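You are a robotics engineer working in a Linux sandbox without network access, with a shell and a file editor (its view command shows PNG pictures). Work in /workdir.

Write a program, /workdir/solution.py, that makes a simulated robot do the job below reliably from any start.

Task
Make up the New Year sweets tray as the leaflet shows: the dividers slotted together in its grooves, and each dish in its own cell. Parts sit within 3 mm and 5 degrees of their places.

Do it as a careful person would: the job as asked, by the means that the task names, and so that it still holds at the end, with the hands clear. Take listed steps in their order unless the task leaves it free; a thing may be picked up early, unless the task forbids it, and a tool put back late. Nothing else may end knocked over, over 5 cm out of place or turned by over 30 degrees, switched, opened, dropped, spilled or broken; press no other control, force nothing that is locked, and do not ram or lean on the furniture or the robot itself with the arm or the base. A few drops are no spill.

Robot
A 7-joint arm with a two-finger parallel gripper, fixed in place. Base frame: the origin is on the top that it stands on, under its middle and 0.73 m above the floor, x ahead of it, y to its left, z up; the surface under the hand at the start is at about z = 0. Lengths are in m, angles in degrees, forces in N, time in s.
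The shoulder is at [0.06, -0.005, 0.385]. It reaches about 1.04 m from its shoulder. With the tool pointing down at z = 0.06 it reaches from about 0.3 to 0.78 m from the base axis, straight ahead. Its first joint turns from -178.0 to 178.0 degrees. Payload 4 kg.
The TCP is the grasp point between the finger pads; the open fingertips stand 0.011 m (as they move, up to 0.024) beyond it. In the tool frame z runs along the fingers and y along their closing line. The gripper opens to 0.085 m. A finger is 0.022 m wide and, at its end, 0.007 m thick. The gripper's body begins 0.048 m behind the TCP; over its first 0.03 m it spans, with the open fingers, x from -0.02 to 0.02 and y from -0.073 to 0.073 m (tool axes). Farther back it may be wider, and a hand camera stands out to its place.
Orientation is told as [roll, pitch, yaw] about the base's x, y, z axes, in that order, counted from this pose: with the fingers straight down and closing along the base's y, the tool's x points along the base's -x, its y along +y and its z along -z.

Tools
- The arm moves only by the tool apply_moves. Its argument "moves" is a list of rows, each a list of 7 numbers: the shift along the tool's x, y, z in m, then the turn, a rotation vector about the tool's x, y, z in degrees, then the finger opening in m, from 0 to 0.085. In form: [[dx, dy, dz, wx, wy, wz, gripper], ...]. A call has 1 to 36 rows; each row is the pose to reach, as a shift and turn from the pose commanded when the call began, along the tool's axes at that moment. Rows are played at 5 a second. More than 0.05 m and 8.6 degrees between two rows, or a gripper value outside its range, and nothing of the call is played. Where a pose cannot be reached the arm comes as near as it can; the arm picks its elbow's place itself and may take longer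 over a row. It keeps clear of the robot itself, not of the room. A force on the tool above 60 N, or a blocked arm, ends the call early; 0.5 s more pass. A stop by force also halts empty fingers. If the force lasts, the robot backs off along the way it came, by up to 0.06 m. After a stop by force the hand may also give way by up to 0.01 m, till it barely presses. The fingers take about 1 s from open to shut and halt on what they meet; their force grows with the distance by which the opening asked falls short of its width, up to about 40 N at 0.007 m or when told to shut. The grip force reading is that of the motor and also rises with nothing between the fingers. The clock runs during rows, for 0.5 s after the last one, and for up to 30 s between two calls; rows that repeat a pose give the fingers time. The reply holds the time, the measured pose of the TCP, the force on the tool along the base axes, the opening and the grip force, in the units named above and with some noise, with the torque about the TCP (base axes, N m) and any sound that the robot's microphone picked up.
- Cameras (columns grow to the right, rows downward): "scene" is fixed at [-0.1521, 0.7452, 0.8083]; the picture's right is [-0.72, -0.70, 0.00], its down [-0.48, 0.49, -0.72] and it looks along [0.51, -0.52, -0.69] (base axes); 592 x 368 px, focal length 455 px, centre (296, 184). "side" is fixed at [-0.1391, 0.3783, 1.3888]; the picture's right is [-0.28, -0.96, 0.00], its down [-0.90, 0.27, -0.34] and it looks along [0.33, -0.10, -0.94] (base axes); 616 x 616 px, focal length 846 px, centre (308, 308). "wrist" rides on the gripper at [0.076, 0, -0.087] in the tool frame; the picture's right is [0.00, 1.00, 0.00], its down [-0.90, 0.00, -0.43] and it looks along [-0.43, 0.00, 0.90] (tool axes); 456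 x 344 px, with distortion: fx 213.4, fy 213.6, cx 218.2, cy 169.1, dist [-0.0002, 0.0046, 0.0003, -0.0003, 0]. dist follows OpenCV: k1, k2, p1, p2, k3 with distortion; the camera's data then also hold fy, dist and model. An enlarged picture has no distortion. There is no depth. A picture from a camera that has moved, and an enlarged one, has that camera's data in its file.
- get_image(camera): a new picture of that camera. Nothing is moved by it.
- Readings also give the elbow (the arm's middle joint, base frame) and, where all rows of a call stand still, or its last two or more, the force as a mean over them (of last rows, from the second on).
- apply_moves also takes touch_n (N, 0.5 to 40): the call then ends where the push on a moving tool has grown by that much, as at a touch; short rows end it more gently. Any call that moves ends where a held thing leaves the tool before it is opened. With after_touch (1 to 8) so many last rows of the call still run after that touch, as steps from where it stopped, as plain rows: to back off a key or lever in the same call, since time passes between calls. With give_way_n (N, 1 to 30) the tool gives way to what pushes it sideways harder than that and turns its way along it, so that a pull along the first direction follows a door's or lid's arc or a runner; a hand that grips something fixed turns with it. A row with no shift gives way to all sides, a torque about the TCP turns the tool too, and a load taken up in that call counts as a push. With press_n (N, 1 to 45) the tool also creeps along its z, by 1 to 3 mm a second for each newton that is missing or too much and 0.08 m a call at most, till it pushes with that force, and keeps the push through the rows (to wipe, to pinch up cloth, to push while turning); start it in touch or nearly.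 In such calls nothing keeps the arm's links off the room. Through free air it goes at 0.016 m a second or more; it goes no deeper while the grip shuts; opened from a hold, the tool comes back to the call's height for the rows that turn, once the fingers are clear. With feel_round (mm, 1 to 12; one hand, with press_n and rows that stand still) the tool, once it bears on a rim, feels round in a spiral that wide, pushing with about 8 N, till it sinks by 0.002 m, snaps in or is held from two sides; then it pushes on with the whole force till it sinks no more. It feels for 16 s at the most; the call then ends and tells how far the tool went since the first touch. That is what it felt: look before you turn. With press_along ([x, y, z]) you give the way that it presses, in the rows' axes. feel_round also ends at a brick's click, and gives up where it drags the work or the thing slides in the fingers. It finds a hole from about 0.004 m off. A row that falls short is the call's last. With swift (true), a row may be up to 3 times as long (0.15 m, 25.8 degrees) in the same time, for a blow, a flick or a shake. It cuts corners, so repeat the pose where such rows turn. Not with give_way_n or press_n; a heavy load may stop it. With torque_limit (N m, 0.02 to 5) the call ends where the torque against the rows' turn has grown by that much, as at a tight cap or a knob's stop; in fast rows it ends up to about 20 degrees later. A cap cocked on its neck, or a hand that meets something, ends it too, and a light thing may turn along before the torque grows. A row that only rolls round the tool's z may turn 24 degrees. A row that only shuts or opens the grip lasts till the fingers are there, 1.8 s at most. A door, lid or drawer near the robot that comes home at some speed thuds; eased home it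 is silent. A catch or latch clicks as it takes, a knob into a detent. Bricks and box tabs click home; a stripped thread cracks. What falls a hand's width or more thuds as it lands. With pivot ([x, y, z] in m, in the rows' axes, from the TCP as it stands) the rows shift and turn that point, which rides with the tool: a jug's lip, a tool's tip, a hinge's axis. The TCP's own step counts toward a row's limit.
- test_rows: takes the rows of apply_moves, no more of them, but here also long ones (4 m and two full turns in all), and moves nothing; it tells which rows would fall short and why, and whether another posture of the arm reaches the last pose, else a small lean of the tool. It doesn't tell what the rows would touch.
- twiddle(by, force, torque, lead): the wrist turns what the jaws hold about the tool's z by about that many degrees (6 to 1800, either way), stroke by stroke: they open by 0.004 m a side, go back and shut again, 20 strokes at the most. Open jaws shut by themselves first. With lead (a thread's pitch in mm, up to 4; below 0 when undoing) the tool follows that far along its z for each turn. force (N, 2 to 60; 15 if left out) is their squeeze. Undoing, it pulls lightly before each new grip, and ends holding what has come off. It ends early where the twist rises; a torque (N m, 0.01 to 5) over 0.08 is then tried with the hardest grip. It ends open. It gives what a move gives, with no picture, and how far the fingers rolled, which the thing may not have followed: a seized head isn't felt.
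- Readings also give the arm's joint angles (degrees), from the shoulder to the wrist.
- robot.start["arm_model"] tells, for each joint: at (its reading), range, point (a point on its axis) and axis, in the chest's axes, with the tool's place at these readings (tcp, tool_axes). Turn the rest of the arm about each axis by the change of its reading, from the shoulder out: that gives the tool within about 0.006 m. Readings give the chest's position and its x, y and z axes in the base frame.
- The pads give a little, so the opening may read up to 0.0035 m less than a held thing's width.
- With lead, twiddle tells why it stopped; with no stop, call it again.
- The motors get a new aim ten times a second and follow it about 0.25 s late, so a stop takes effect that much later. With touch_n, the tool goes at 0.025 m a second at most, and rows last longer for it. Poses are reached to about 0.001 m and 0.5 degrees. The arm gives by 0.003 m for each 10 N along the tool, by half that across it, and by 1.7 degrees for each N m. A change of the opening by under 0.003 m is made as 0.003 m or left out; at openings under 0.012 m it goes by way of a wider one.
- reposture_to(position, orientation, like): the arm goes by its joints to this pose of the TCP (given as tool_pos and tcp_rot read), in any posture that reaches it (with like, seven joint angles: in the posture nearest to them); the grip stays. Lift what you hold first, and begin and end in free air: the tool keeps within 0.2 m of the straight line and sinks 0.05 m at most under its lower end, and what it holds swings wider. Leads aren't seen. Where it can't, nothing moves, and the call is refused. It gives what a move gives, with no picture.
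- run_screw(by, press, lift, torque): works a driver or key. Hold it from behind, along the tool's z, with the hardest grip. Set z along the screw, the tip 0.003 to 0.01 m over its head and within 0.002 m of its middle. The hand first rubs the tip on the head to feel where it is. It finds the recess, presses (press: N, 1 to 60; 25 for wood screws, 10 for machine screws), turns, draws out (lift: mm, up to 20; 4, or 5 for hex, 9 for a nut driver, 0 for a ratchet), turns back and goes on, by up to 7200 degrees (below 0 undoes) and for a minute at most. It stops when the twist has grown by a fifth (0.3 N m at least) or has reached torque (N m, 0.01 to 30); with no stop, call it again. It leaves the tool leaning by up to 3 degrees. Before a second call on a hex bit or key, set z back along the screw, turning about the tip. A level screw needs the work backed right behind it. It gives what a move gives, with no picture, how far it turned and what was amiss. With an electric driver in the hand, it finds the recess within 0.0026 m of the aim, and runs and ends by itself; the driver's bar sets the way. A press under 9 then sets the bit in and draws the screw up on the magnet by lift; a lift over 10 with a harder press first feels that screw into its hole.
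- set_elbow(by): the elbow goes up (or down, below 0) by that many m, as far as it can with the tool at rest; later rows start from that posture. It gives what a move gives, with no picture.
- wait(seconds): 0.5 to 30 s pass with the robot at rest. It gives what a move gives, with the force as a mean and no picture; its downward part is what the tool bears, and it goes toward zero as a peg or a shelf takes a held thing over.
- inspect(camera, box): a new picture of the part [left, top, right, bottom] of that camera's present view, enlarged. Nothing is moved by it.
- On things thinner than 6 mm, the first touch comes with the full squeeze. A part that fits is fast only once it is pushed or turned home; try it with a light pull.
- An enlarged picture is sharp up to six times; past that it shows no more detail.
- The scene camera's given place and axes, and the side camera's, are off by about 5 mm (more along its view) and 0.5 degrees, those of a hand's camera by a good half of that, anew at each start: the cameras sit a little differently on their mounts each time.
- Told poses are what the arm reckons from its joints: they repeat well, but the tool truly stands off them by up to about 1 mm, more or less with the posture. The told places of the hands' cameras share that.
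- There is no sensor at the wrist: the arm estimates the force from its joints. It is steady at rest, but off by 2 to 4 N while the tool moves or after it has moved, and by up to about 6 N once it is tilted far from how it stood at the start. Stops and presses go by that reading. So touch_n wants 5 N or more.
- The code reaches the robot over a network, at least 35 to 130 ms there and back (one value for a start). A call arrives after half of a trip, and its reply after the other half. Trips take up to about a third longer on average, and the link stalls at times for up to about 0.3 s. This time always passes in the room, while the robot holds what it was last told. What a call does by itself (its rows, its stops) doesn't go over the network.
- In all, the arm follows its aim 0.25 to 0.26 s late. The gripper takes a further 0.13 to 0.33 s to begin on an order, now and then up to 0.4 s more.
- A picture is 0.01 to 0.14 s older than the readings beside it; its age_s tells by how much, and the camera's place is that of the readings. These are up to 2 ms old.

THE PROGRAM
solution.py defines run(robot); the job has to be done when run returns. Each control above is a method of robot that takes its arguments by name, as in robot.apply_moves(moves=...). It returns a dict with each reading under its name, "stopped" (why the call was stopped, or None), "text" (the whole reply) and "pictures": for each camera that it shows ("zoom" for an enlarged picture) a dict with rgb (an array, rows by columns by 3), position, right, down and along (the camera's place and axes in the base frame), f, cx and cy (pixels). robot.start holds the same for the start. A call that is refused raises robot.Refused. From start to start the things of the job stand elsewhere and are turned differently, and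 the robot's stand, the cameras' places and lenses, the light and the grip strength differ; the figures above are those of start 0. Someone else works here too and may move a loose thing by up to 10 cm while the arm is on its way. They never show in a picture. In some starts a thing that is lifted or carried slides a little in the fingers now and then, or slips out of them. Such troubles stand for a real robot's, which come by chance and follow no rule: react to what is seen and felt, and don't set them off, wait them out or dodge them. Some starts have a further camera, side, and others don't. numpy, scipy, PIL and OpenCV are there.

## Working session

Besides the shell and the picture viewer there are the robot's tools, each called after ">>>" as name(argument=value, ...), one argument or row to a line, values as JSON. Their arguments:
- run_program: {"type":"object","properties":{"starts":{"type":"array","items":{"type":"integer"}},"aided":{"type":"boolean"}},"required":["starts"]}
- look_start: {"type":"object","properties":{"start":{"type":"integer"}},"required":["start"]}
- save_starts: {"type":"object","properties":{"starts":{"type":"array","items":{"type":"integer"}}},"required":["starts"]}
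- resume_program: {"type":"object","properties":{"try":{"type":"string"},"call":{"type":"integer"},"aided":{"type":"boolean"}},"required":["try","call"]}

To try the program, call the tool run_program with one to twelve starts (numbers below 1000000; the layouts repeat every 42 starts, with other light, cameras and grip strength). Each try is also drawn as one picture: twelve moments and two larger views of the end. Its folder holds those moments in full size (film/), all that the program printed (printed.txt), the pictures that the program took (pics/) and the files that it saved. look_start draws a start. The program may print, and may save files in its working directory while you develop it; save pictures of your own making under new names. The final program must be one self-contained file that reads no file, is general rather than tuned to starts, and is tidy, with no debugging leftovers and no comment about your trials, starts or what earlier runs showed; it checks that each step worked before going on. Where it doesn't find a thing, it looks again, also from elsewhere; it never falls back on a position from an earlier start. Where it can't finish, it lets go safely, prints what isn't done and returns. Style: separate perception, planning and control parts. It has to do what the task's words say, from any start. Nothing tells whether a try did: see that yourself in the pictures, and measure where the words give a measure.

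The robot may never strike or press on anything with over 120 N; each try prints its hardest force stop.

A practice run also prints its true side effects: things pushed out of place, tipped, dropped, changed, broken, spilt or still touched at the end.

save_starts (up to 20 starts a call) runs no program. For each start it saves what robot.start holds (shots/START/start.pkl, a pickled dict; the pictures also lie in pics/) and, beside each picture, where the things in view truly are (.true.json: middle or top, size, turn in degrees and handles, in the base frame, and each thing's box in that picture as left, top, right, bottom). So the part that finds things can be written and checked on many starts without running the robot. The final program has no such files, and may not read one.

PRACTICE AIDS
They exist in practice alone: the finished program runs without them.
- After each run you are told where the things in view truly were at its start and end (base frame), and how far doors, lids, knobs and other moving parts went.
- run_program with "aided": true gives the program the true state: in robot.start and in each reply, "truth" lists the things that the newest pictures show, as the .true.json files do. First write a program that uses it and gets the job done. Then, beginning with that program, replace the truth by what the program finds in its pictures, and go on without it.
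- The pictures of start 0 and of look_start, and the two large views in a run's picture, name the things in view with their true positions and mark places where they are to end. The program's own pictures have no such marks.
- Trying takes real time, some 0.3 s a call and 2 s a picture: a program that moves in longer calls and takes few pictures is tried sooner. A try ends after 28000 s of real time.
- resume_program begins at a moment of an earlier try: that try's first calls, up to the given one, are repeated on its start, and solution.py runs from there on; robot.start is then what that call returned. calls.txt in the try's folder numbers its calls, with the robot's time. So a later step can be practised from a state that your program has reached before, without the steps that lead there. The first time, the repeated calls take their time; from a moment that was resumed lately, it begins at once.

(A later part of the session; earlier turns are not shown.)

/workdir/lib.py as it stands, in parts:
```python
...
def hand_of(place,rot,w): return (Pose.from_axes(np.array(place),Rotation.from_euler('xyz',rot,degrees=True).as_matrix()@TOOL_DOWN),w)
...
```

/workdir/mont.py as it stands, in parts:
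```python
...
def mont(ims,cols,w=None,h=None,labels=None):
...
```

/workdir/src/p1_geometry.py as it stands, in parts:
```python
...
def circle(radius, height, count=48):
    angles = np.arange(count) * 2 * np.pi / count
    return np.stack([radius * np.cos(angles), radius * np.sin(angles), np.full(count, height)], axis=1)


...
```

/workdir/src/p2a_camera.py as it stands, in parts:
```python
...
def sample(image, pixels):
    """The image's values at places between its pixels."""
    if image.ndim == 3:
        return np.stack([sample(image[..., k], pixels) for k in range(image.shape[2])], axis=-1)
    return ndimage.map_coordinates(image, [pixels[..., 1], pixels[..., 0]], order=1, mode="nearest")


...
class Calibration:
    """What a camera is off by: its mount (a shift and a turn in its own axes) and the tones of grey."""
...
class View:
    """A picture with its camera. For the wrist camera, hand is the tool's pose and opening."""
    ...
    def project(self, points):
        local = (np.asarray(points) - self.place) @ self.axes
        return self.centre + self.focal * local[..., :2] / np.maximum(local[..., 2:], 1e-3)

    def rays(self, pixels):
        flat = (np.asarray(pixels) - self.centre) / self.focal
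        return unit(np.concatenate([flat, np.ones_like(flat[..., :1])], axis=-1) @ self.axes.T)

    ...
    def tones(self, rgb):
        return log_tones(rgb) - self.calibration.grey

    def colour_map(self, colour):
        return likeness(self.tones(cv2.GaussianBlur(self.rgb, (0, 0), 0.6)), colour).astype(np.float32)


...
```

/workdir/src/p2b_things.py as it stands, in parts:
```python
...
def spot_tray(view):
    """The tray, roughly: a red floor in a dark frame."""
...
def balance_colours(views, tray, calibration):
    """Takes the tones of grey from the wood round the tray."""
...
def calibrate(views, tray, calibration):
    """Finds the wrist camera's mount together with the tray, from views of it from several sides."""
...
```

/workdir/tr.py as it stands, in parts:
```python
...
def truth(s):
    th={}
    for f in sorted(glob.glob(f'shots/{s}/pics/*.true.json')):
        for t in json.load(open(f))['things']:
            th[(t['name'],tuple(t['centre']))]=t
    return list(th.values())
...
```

```bash
cd /workdir && cat src/p4_control.py dev.py lib.py t7.py tr.py mont.py
```

```text
# ----------------------------------------------------------------------------
# Control
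# ----------------------------------------------------------------------------

class Arm:
    """Moves the tool through poses of the base frame, and keeps track of what was commanded."""

    MAX_ROWS = 32
    MAX_SWING = 130.0
    ROW_SWING = 7.5

    def __init__(self, robot):
        self.robot = robot
        self.reading = robot.start
        self.aim = self.pose
        self.opening = min(self.width, FULL_OPENING)

    @property
    def pose(self):
        """The measured pose, with the yaw counted as far round as the wrist's joints stand."""
        place = np.array(self.reading["tool_pos"])
        axes = Rotation.from_euler("xyz", self.reading["tcp_rot"], degrees=True).as_matrix() @ TOOL_DOWN
        joints = self.reading["joint angles"]
        arm_bearing = bearing(place - TOOL_LENGTH * axes[:, 2] - SHOULDER)
        return Pose.from_axes(place, axes, arm_bearing + joints[4] + joints[6] - 180.0)

    @property
    def width(self):
        return self.reading["grip_width"]

    def _row(self, pose):
        swing = Rotation.from_matrix(self.aim.axes.T @ pose.axes).as_rotvec(degrees=True)
        return [float(v) for v in (*self.aim.to_tool(pose.place), *swing, self.opening)]

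    def _steps(self, poses, step, swing):
        steps, last = [], self.aim
        for pose in poses:
            count = max(np.linalg.norm(pose.place - last.place) / step, last.swing_to(pose) / swing, 1)
            count = int(np.ceil(count - 1e-6))
            steps += [last.toward(pose, k / count) for k in range(1, count + 1)]
            last = pose
        return steps

    def move(self, *poses, step=0.04, opening=None, touch=None, rest=1):
        """Goes through the poses in straight lines. Tells whether the last one was reached."""
        if opening is not None:
            self.opening = float(np.clip(opening, 0.0, FULL_OPENING))
        steps = self._steps(poses, step, self.ROW_SWING)
        options = {"touch_n": touch} if touch else {}
        while steps:
            batch = list(itertools.takewhile(lambda s: self.aim.swing_to(s) <= self.MAX_SWING,
                                             steps[:self.MAX_ROWS]))
            steps = steps[len(batch):]
            rows = [self._row(s) for s in batch]
            self.reading = self.robot.apply_moves(moves=rows + rows[-1:] * (0 if steps else rest), **options)
            self.aim, reached = batch[-1], self.pose
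            if (self.reading["stopped"] or np.linalg.norm(reached.place - self.aim.place) > 0.004
                    or angle_between(reached.axes[:, 2], self.aim.axes[:, 2]) > 2
                    or angle_between(reached.axes[:, 0], self.aim.axes[:, 0]) > 2):
                self.aim = reached
                return False
        return True

    def trimmed(self, pose):
        """The command that should bring the tool to this pose, going by its present error."""
        reached = self.pose
        return Pose(pose.place + self.aim.place - reached.place,
                    pose.yaw + wrapped(self.aim.yaw - reached.yaw),
                    pose.lean + self.aim.lean - reached.lean)

    def grip(self, opening):
        """Sets the fingers' opening where the tool stands, and gives the width that they reach."""
        self.move(self.aim, opening=opening, rest=2)
        return self.width

    def can_follow(self, *poses):
        rows = [self._row(s) for s in self._steps(poses, 0.5, 60.0)]
        return "every row is in reach" in self.robot.test_rows(moves=rows)["text"]




# ---------------- dev wrapper (not part of the final program) ----------------
import pickle as _pk, time as _tm, builtins as _bi, traceback as _tb
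_log=[None]
def LOG(*a):
    if _log[0]: _bi.print(*a,file=_log[0],flush=True)
def _short(t): return f"{t['name'].split()[0][:5]}{np.round(np.array(t['centre'])*1e3).astype(int).tolist()}y{t['yaw']:.0f}"+(f"t{t['tilt']}" if t['tilt'] else '')
class _Rec:
    def __init__(s,r):
        s._r=r; s.start=r.start; s.Refused=r.Refused; s.n=0; s.calls=[('start',{},r.start)]; s.seen={}; s.truth=r.start.get('truth')
        s._diff(r.start)
    def _diff(s,o):
        out=[]
        for t in o.get('truth') or []:
            k=_short(t); old=s.seen.setdefault(t['name'],[])
            if k not in old[-2 if 'short' in t['name'] else -1:]: old.append(k); out.append(k)
        if o.get('truth'): s.truth=o['truth']
        return ' '.join(out)
    def __getattr__(s,name):
        def call(**k):
            s.n+=1
            try: o=getattr(s._r,name)(**k)
            except Exception as e:
                LOG(f'#{s.n}',name,'REFUSED',e); raise
            s.calls.append((name,k,o))
            if 'tool_pos' in o:
                extra=[l for l in o['text'].split('\n') if l.split(':')[0] not in('time','tool_pos','tcp_rot','wrist_force','mean force','wrist_torque','grip_width','gripper_force','joint angles','elbow','chest position','chest axes',"joints allow a turn about the tool's z of")]
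                LOG(f"#{s.n} t{o['time']:.0f} n{len(k.get('moves',[]))}{'T' if 'touch_n' in k else ''}",np.round(np.array(o['tool_pos'])*1e3,1).tolist(),o['tcp_rot'],'F',o['wrist_force'],'w%.1f/%.0f'%(o['grip_width']*1e3,o['gripper_force']),'q',np.round(o['joint angles']).astype(int).tolist(),o['stopped'] or '',*extra,s._diff(o))
            else: LOG(f'#{s.n}',name,k.get('camera',''),o['text'][:150] if name=='test_rows' else '',s._diff(o))
            return o
        return call
_run=run
def run(robot):
    _log[0]=open('log.txt','w'); rec=_Rec(robot); t0=_tm.time(); c0=_tm.process_time()
    try: _run(rec)
    except Exception:
        LOG(_tb.format_exc()); raise
    finally:
        LOG('real %.0f cpu %.0f'%(_tm.time()-t0,_tm.process_time()-c0))
        for _,_,o in rec.calls:
            for p in o.get('pictures',{}).values(): p['rgb']=cv2.imencode('.png',p['rgb'])[1]
        _pk.dump(rec.calls,open('calls.pkl','wb'))
import glob,pickle,time,sys
exec(''.join(open(f).read() for f in sorted(glob.glob('/workdir/src/p*.py'))))
from mont import mont
import tr
np.set_printoptions(precision=2,suppress=True,linewidth=200)
def hand_of(place,rot,w): return (Pose.from_axes(np.array(place),Rotation.from_euler('xyz',rot,degrees=True).as_matrix()@TOOL_DOWN),w)
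def draw(view,items,scale=1):
    im=np.ascontiguousarray(view.rgb[...,::-1].astype(np.uint8)); im[view.hidden]=im[view.hidden]//2+np.uint8([60,0,0])
    if scale!=1: im=cv2.resize(im,None,fx=scale,fy=scale,interpolation=cv2.INTER_CUBIC)
    for pts,col in items:
        for q in pts: cv2.circle(im,tuple(int(v) for v in (q+.5)*scale),1,col,-1)
    return im
exec(open('lib.py').read())
ims=[]
for s in tr.S:
    st=tr.start(s); y0=[t for t in tr.truth(s) if 'long' in t['name']][0]['centre'][1]; out=[]
    for n in ('scene','side'):
        t=spot_tray(View(st['pictures'][n],Calibration())); out.append(None if t is None else np.round((t.centre[:2]-[.313,y0])*1e3).tolist()+[t.yaw])
    if out[0] is None or max(map(abs,out[0]))>20: print(s,out)
for s in (0,2,7,23,33,35):
    D=pickle.load(open(f'runs/007_start{s}/D.pkl','rb')); T=tr.truth(s); y0=[t for t in T if 'long' in t['name']][0]['centre'][1]
    cal=Calibration(); mk=lambda tags:[View(d,cal,hand_of(d['tool'],d['rot'],d['grip'])) for d in D if d['tag'] in tags]
    t0=time.time(); V=mk(['tray0','tray-90','tray-180','tray-270']); tray=spot_tray(V[0]); balance_colours(V,tray,cal); tray=calibrate(V,tray,cal)
    print(s,(tray.centre-[.313,y0,0])*1e3,'%.2f'%tray.yaw,cal.mount[:3]*1e3,np.degrees(cal.mount[3:]),cal.grey,'%.1fs'%(time.time()-t0))
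    V=mk(['leaf0','right','left','left2','tray-180']); b=find_board(V,tray); print('  board',(b.centre-[.325,y0,0])*1e3,'%.2f'%b.yaw,'%.1fs'%(time.time()-t0))
    P=Plan.points(.012); free=((b.box_distance(P)<.002)&(tray.box_distance(P)>.015)).astype(np.float32)
    print('  div',[(((d.centre-[0,y0,0])*1e3).round().tolist(),round(d.yaw)) for d in spot_dividers(V,[LONG,SHORT,SHORT],free)],'%.1fs'%(time.time()-t0))
    if s in (7,23):
        v=V[3]; ims+=[draw(v,[])]+[cv2.cvtColor((v.colour_map(c)*255).astype(np.uint8),8) for c in ('wood','red','black','yellow','green','blue','purple','pink','white')]
cv2.imwrite('v/a.png',mont(ims,5,380,287,['','wood','red','black','yellow','green','blue','purple','pink','white']*2))
import pickle,json,glob,sys,os
def truth(s):
    th={}
    for f in sorted(glob.glob(f'shots/{s}/pics/*.true.json')):
        for t in json.load(open(f))['things']:
            th[(t['name'],tuple(t['centre']))]=t
    return list(th.values())
def start(s): return pickle.load(open(f'shots/{s}/start.pkl','rb'))
S=sorted(int(d) for d in os.listdir('shots'))
if __name__=='__main__':
  for s in S:
    T=truth(s); st=start(s)
    L=[t for t in T if t['name']=='long divider']
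    y0=L[0]['centre'][1]
    out=f"{s:4d} L{L[0]['centre'][:2]} {L[0]['yaw']:.0f} {'S' if 'side' in st['pictures'] else '-'} "
    for n in ['white','pink','purple','yellow','blue','green']:
        t=[t for t in T if t['name'].startswith(n)]
        if not t: out+=f' {n[:2]} ?'; continue
        t=t[0]; out+=f" {n[:2]}({t['centre'][0]:.2f},{t['centre'][1]:.2f})"+(f"T{t['tilt']}/{t['yaw']:.0f}" if t['tilt'] else '')
    t=[t for t in T if 'leaflet' in t['name']]
    if t: out+=f" leaf({t[0]['centre'][0]:.3f},{t[0]['centre'][1]-y0:.3f},{t[0]['yaw']:.0f})"
    t=[t for t in T if 'lacquer' in t['name']]
    if t and (t[0]['centre'][0],round(t[0]['centre'][1]-y0,3),t[0]['yaw'])!=(0.313,0,-90): out+=f" tray({t[0]['centre'][0]:.3f},{t[0]['centre'][1]-y0:.3f},{t[0]['yaw']:.0f})"
    sh=sorted((t['centre'][0],round(t['centre'][1]-y0,3),t['yaw']) for t in T if t['name']=='short divider')
    if sh!=[(0.37,-0.28,0),(0.37,-0.22,0)]: out+=str(sh)
    print(out)
import cv2,numpy as np,sys
def mont(ims,cols,w=None,h=None,labels=None):
    w=w or max(i.shape[1] for i in ims); h=h or max(i.shape[0] for i in ims)
    rows=(len(ims)+cols-1)//cols
    M=np.zeros((rows*h,cols*w,3),np.uint8)
    for k,i in enumerate(ims):
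        s=min(w/i.shape[1],h/i.shape[0])
        if abs(s-1)>1e-3: i=cv2.resize(i,None,fx=s,fy=s,interpolation=cv2.INTER_AREA if s<1 else cv2.INTER_CUBIC)
        i=i[:h,:w].copy()
        if labels: cv2.putText(i,str(labels[k]),(4,16),0,0.55,(0,255,255),2)
        M[k//cols*h:k//cols*h+i.shape[0],k%cols*w:k%cols*w+i.shape[1]]=i
    return M
if __name__=='__main__':
    out,cols,w,h=sys.argv[1],*map(int,sys.argv[2:5])
    fs=sys.argv[5:]
    cv2.imwrite(out,mont([cv2.imread(f) for f in fs],cols,w,h,[f.replace('shots/','').replace('pics/','')[-24:-4] for f in fs]))
```

View /workdir/start0/pics/000_side.png

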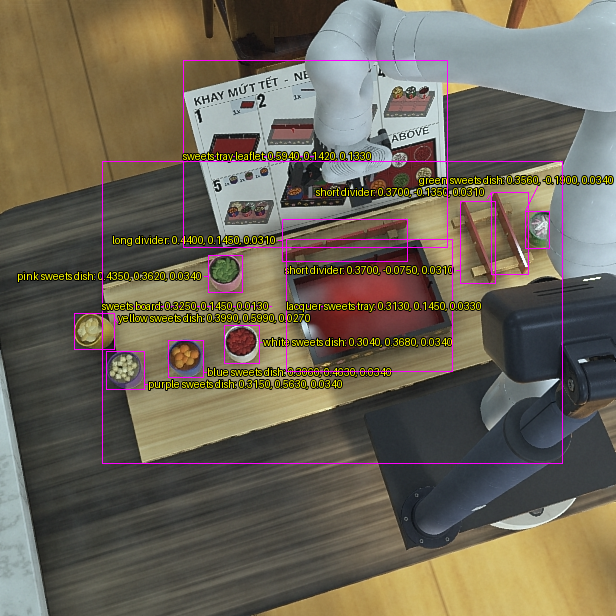

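```bash
cd /workdir && python3 -c "
exec(open('lib.py').read())
D=pickle.load(open('runs/007_start2/D.pkl','rb'))
for d in D: print(d['tag'],np.round(d['tool'],3),d['rot'],d['rgb'].shape,round(d['f'],1))
cv2.imwrite('v/a.png',mont([d['rgb'][...,::-1] for d in D],4,456,347,[d['tag'] for d in D]))
for t in tr.truth(2): print(t)
" | cut -c1-260
```

```text
leaf0 [0.31 0.29 0.3 ] [0.0, -0.1, 0.0] (344, 456, 3) 213.4
leaf1 [0.4  0.2  0.22] [0.2, -25.0, -0.2] (347, 456, 3) 304.5
tray0 [0.31 0.29 0.22] [0.1, -0.3, -0.1] (347, 456, 3) 273.9
tray-90 [0.31 0.29 0.22] [0.0, 0.1, -90.0] (347, 456, 3) 273.9
full [0.31 0.29 0.22] [0.0, 0.1, -90.0] (344, 456, 3) 213.4
tray-180 [0.31 0.29 0.22] [0.0, 0.1, 179.8] (347, 456, 3) 273.9
tray-270 [0.31 0.29 0.22] [0.1, -0.2, 90.1] (347, 456, 3) 273.9
low [0.31 0.29 0.14] [0.3, 0.1, 179.9] (347, 456, 3) 214.6
right [0.33 0.03 0.25] [0.0, 0.1, 179.9] (347, 456, 3) 214.6
left [0.3  0.55 0.25] [-0.1, -0.1, -90.0] (347, 456, 3) 214.6
left2 [0.3  0.55 0.25] [-19.9, -0.1, 179.9] (347, 456, 3) 214.6Traceback (most recent call last):
  File "<string>", line 4, in <module>
    for d in D: print(d['tag'],np.round(d['tool'],3),d['rot'],d['rgb'].shape,round(d['f'],1))
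                                        ~^^^^^^^^
KeyError: 'tool'
```

View /workdir/v/a.png

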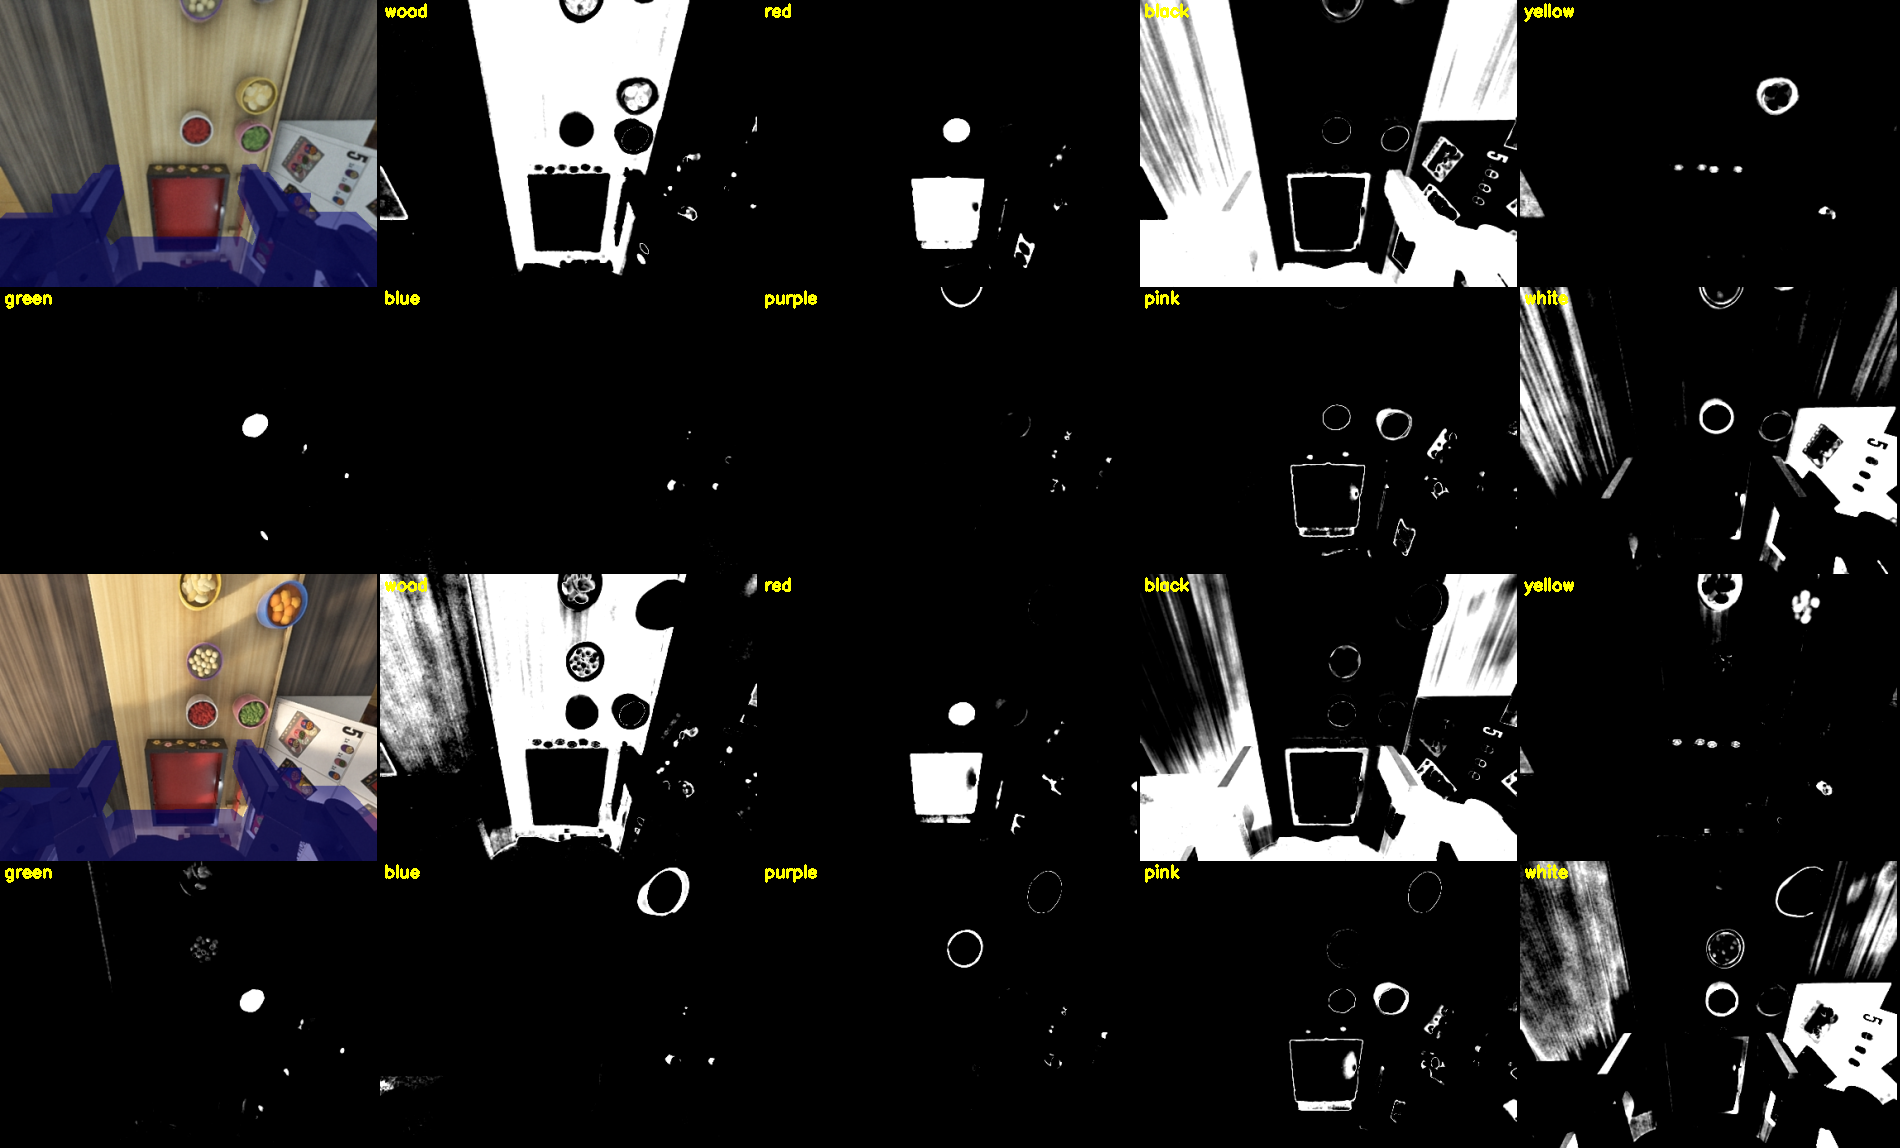

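```bash
cd /workdir && python3 -c "
exec(open('lib.py').read())
D=pickle.load(open('runs/007_start2/D.pkl','rb'))[:-1]
G=[pickle.load(open(f'runs/005_start4/{k}.pkl','rb')) for k in 'g0 g1 g2 l0 s0 s1 d0 d1 d2'.split()]
print(G[0].keys())
cv2.imwrite('v/a.png',mont([d['rgb'][...,::-1] for d in D+G],5,400,304,[d['tag'] for d in D]+'g0 g1 g2 l0 s0 s1 d0 d1 d2'.split()))
for t in tr.truth(2): print(t)
" | cut -c1-220
```

```text
dict_keys(['position', 'right', 'down', 'along', 'f', 'cx', 'cy', 'age_s', 'rgb', 'tool', 'rot'])
{'name': 'long divider', 'centre': [0.44, 0.295, 0.031], 'size': [0.227, 0.005, 0.03], 'yaw': -90.0, 'tilt': 0, 'foot_top_z': [0.016, 0.046], 'box': [270, 67, 417, 72]}
{'name': 'short divider', 'centre': [0.37, 0.075, 0.031], 'size': [0.152, 0.005, 0.03], 'yaw': 0.0, 'tilt': 0, 'foot_top_z': [0.016, 0.046], 'box': [202, -12, 208, 74]}
{'name': 'short divider', 'centre': [0.37, 0.015, 0.031], 'size': [0.152, 0.005, 0.03], 'yaw': 0.0, 'tilt': 0, 'foot_top_z': [0.016, 0.046], 'box': [159, -12, 173, 74]}
{'name': 'yellow sweets dish', 'centre': [0.411, 0.78, 0.027], 'size': [0.056, 0.056, 0.044], 'yaw': -1.0, 'tilt': 89, 'foot_top_z': [-0.012, 0.066]}
{'name': 'green sweets dish', 'centre': [0.421, -0.075, 0.034], 'size': [0.056, 0.056, 0.044], 'yaw': -156.0, 'tilt': 0, 'foot_top_z': [0.012, 0.056], 'box': [85, 32, 131, 75]}
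{'name': 'white sweets dish', 'centre': [0.34, 0.49, 0.034], 'size': [0.056, 0.056, 0.044], 'yaw': -90.0, 'tilt': 0, 'foot_top_z': [0.012, 0.056]}
{'name': 'blue sweets dish', 'centre': [0.321, 0.581, 0.034], 'size': [0.056, 0.056, 0.044], 'yaw': -68.0, 'tilt': 0, 'foot_top_z': [0.012, 0.056]}
{'name': 'pink sweets dish', 'centre': [0.42, 0.482, 0.034], 'size': [0.056, 0.056, 0.044], 'yaw': -155.0, 'tilt': 0, 'foot_top_z': [0.012, 0.056], 'box': [435, 38, 458, 75]}
{'name': 'purple sweets dish', 'centre': [0.311, 0.67, 0.034], 'size': [0.056, 0.056, 0.044], 'yaw': 57.0, 'tilt': 0, 'foot_top_z': [0.012, 0.056]}
{'name': 'sweets tray leaflet', 'centre': [0.59, 0.295, 0.133], 'size': [0.42, 0.193, 0.265], 'yaw': -90.0, 'tilt': 0, 'foot_top_z': [0.0, 0.265], 'box': [211, 101, 458, 286]}
{'name': 'lacquer sweets tray', 'centre': [0.313, 0.295, 0.033], 'size': [0.24, 0.165, 0.042], 'yaw': -90.0, 'tilt': 0, 'foot_top_z': [0.012, 0.054], 'box': [268, -15, 460, 39]}
{'name': 'sweets board', 'centre': [0.325, 0.295, 0.013], 'size': [0.86, 0.32, 0.026], 'yaw': -90.0, 'tilt': 0, 'foot_top_z': [0.0, 0.026], 'box': [64, -15, 460, 97]}
```

View /workdir/v/a.png

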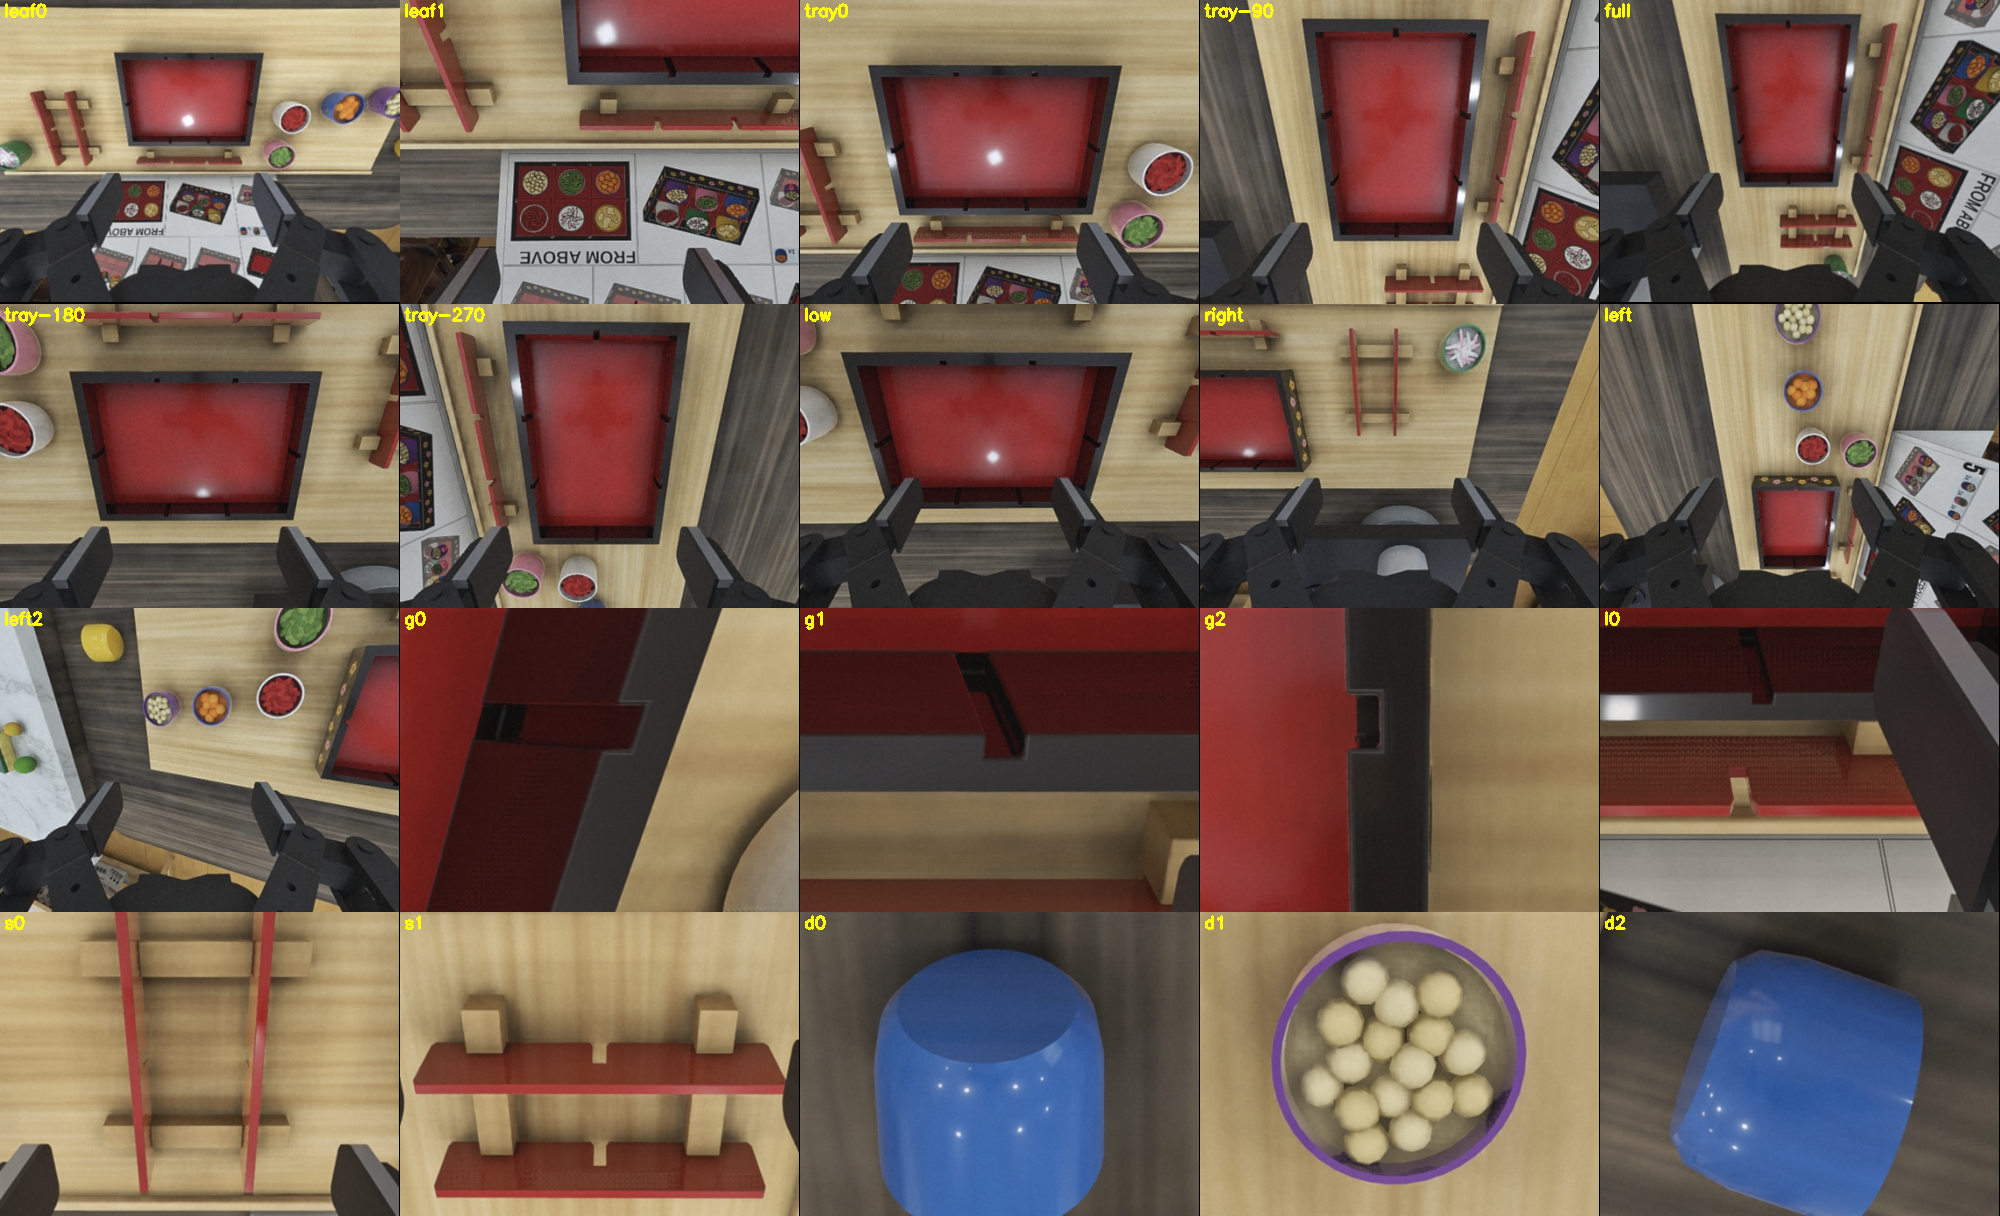

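```bash
cd /workdir && python3 -c "
exec(open('lib.py').read())
ims=[]
for s in (0,2,7,23,33,35):
    D=pickle.load(open(f'runs/007_start{s}/D.pkl','rb'))
    d=D[1]; ims.append(d['rgb'][150:330,90:330,::-1])
    print(s,[(t['centre'],t['yaw']) for t in tr.truth(s) if 'leaf' in t['name']],d['tool'])
cv2.imwrite('v/a.png',mont(ims,3,600,450))
" | cut -c1-220
```

```text
0 [([0.594, 0.142, 0.133], -90.0)] [0.3998, 0.045, 0.2199]
2 [([0.59, 0.295, 0.133], -90.0)] [0.3998, 0.1952, 0.2199]
7 [] [0.4, 0.0947, 0.2204]
23 [] [0.4015, 0.0453, 0.2207]
33 [([0.59, 0.295, 0.133], -90.0)] [0.4001, 0.1951, 0.2202]
35 [([0.59, 0.345, 0.133], -90.0)] [0.4, 0.245, 0.22]
```

View /workdir/v/a.png

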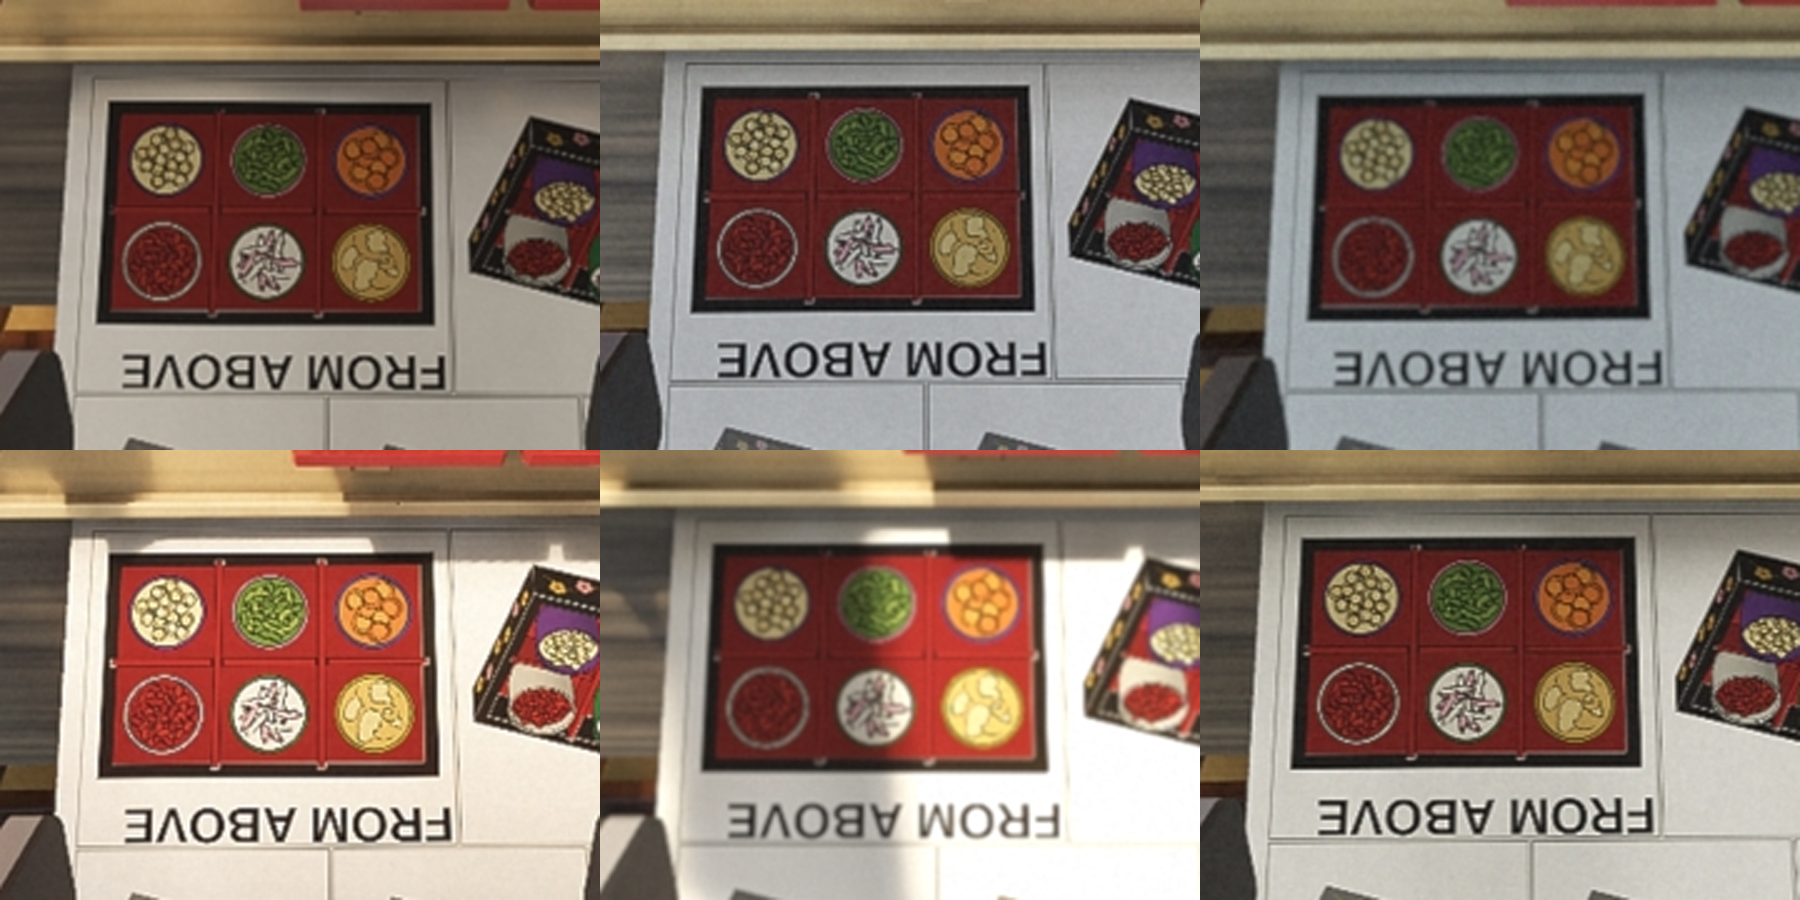

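```bash
cd /workdir && cat > t8.py <<'EOF'
exec(open('lib.py').read())
def panel_corners(view):
    green=cv2.GaussianBlur(view.rgb[...,1],(0,0),0.7)
    paper=cv2.dilate(green,np.ones((9,9),np.uint8))
    dark=(green<0.5*paper)|(view.colour_map('red')>0.5)
    best=None
    for c in cv2.findContours(dark.astype(np.uint8),cv2.RETR_LIST,cv2.CHAIN_APPROX_SIMPLE)[0]:
        a=cv2.contourArea(c)
        if a<3000: continue
        q=cv2.approxPolyDP(c,0.02*cv2.arcLength(c,True),True)[:,0]
        print('   ',a,len(q),cv2.contourArea(q)/a,q.tolist() if len(q)==4 else '')
        if len(q)==4 and (best is None or a>best[0]): best=(a,q)
    return best[1]
for s in (0,2,7,23,33,35):
    D=pickle.load(open(f'runs/007_start{s}/D.pkl','rb')); T=tr.truth(s); y0=[t for t in T if 'long' in t['name']][0]['centre'][1]
    cal=Calibration(); mk=lambda tags:[View(d,cal,hand_of(d['tool'],d['rot'],d['grip'])) for d in D if d['tag'] in tags]
    V=mk(['tray0','tray-90','tray-180','tray-270']); tray=spot_tray(V[0]); balance_colours(V,tray,cal); tray=calibrate(V,tray,cal)
    pickle.dump((cal.mount,cal.grey),open(f'runs/007_start{s}/cal.pkl','wb'))
    v=mk(['leaf1'])[0]; q=panel_corners(v).astype(float)
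    r=v.rays(q); n=np.array([-np.cos(np.radians(35)),0,np.sin(np.radians(35))]); p0=np.array([.494,0,0])
    P=v.place+r*(((p0-v.place)@n)/(r@n))[:,None]; print(s,((P-[0,y0,0])*1e3).round().tolist(),np.linalg.norm(P-np.roll(P,1,0),axis=1)*1e3)
    c=P.mean(0); up=np.array([np.sin(np.radians(35)),0,np.cos(np.radians(35))]); k=.127/.24
    for i in (1,-1):
        print('    ',[np.round(v.tones(sample(v.rgb,v.project(c+up*i*.0375*k+np.array([0,j*.075*k,0])+(np.concatenate([circle(r,0,24) for r in (.004,.008,.011)]))@np.stack([up,[0,1,0],n]))).mean(0)),2).tolist() for j in (1,0,-1)])
EOF
python3 t8.py
```

```text
    7496.5 4 0.9618488628026413 [[302, 197], [278, 258], [386, 286], [407, 223]]
    11487.5 4 0.9883351468988031 [[134, 191], [129, 278], [263, 278], [261, 191]]
    18156.0 7 1.0256113681427628 
0 [[508.0, -197.0, 20.0], [561.0, -200.0, 96.0], [561.0, -60.0, 96.0], [508.0, -61.0, 20.0]] [135.46  92.33 139.92  92.23]
     [[0.08, -0.43, -0.08], [-0.01, -0.01, 0.13], [0.67, -0.03, -0.7]]
     [[0.47, -0.55, -0.54], [-0.23, -0.49, -0.67], [0.03, -0.27, -0.07]]
    7671.0 4 0.9503324208056316 [[302, 190], [278, 251], [388, 279], [408, 216]]
    11751.5 4 1.0015742671148364 [[261, 185], [131, 185], [127, 274], [263, 273]]
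    17983.5 7 1.0430394528317624 
2 [[505.0, -57.0, 16.0], [505.0, -195.0, 16.0], [559.0, -197.0, 93.0], [559.0, -56.0, 93.0]] [ 93.58 138.54  94.3  141.58]
     [[0.11, -0.44, -0.3], [0.03, -0.04, -0.2], [0.65, -0.05, -1.01]]
     [[0.49, -0.56, -0.71], [-0.19, -0.5, -0.93], [0.08, -0.29, -0.39]]
    3119.0 10 0.7962487976915678 
    7200.5 9 0.9366016248871606 
    11695.0 4 0.9932449764856777 [[137, 189], [134, 277], [269, 276], [266, 188]]
    18653.5 7 1.0342026965448843 
7 [[507.0, -195.0, 19.0], [560.0, -195.0, 95.0], [560.0, -55.0, 94.0], [506.0, -58.0, 18.0]] [136.93  92.89 140.14  92.91]
     [[0.11, -0.43, -0.26], [0.02, -0.02, -0.11], [0.72, -0.05, -1.01]]
     [[0.5, -0.59, -0.71], [-0.21, -0.52, -0.88], [0.07, -0.29, -0.32]]
    6876.0 9 0.9877108784176847 
    11675.0 4 0.996745182012848 [[134, 191], [130, 280], [264, 279], [263, 191]]
    18873.5 7 1.0488515643627307 
23 [[506.0, -195.0, 17.0], [560.0, -197.0, 94.0], [560.0, -57.0, 94.0], [506.0, -57.0, 17.0]] [137.89  94.44 139.48  93.53]
     [[0.04, -0.44, 0.35], [-0.02, -0.04, 0.44], [0.8, -0.1, -0.36]]
     [[0.32, -0.64, 0.02], [-0.17, -0.66, -0.1], [0.01, -0.24, 0.34]]
    3326.5 12 1.339245453179017 
    11933.5 4 0.9938408681442996 [[267, 189], [136, 188], [131, 277], [268, 277]]
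    16704.0 7 0.9495031130268199 
33 [[506.0, -56.0, 17.0], [505.0, -195.0, 16.0], [559.0, -198.0, 93.0], [559.0, -56.0, 93.0]] [ 92.17 138.18  93.44 141.16]
     [[0.02, -0.4, 0.53], [0.02, -0.07, 0.24], [0.66, -0.07, -0.72]]
     [[0.31, -0.66, 0.17], [-0.18, -0.62, -0.29], [0.07, -0.3, -0.11]]
    8004.0 4 0.95396051974013 [[305, 190], [281, 253], [393, 281], [414, 217]]
    12301.5 4 0.9949193187822624 [[131, 186], [128, 277], [265, 276], [263, 185]]
    16865.0 7 1.0277794248443521 
35 [[507.0, -195.0, 18.0], [561.0, -196.0, 95.0], [560.0, -56.0, 95.0], [506.0, -57.0, 17.0]] [137.37  94.11 139.26  94.31]
     [[0.09, -0.42, -0.07], [0.02, -0.02, 0.01], [0.7, -0.03, -0.82]]
     [[0.48, -0.54, -0.53], [-0.21, -0.48, -0.71], [0.06, -0.28, -0.22]]
```

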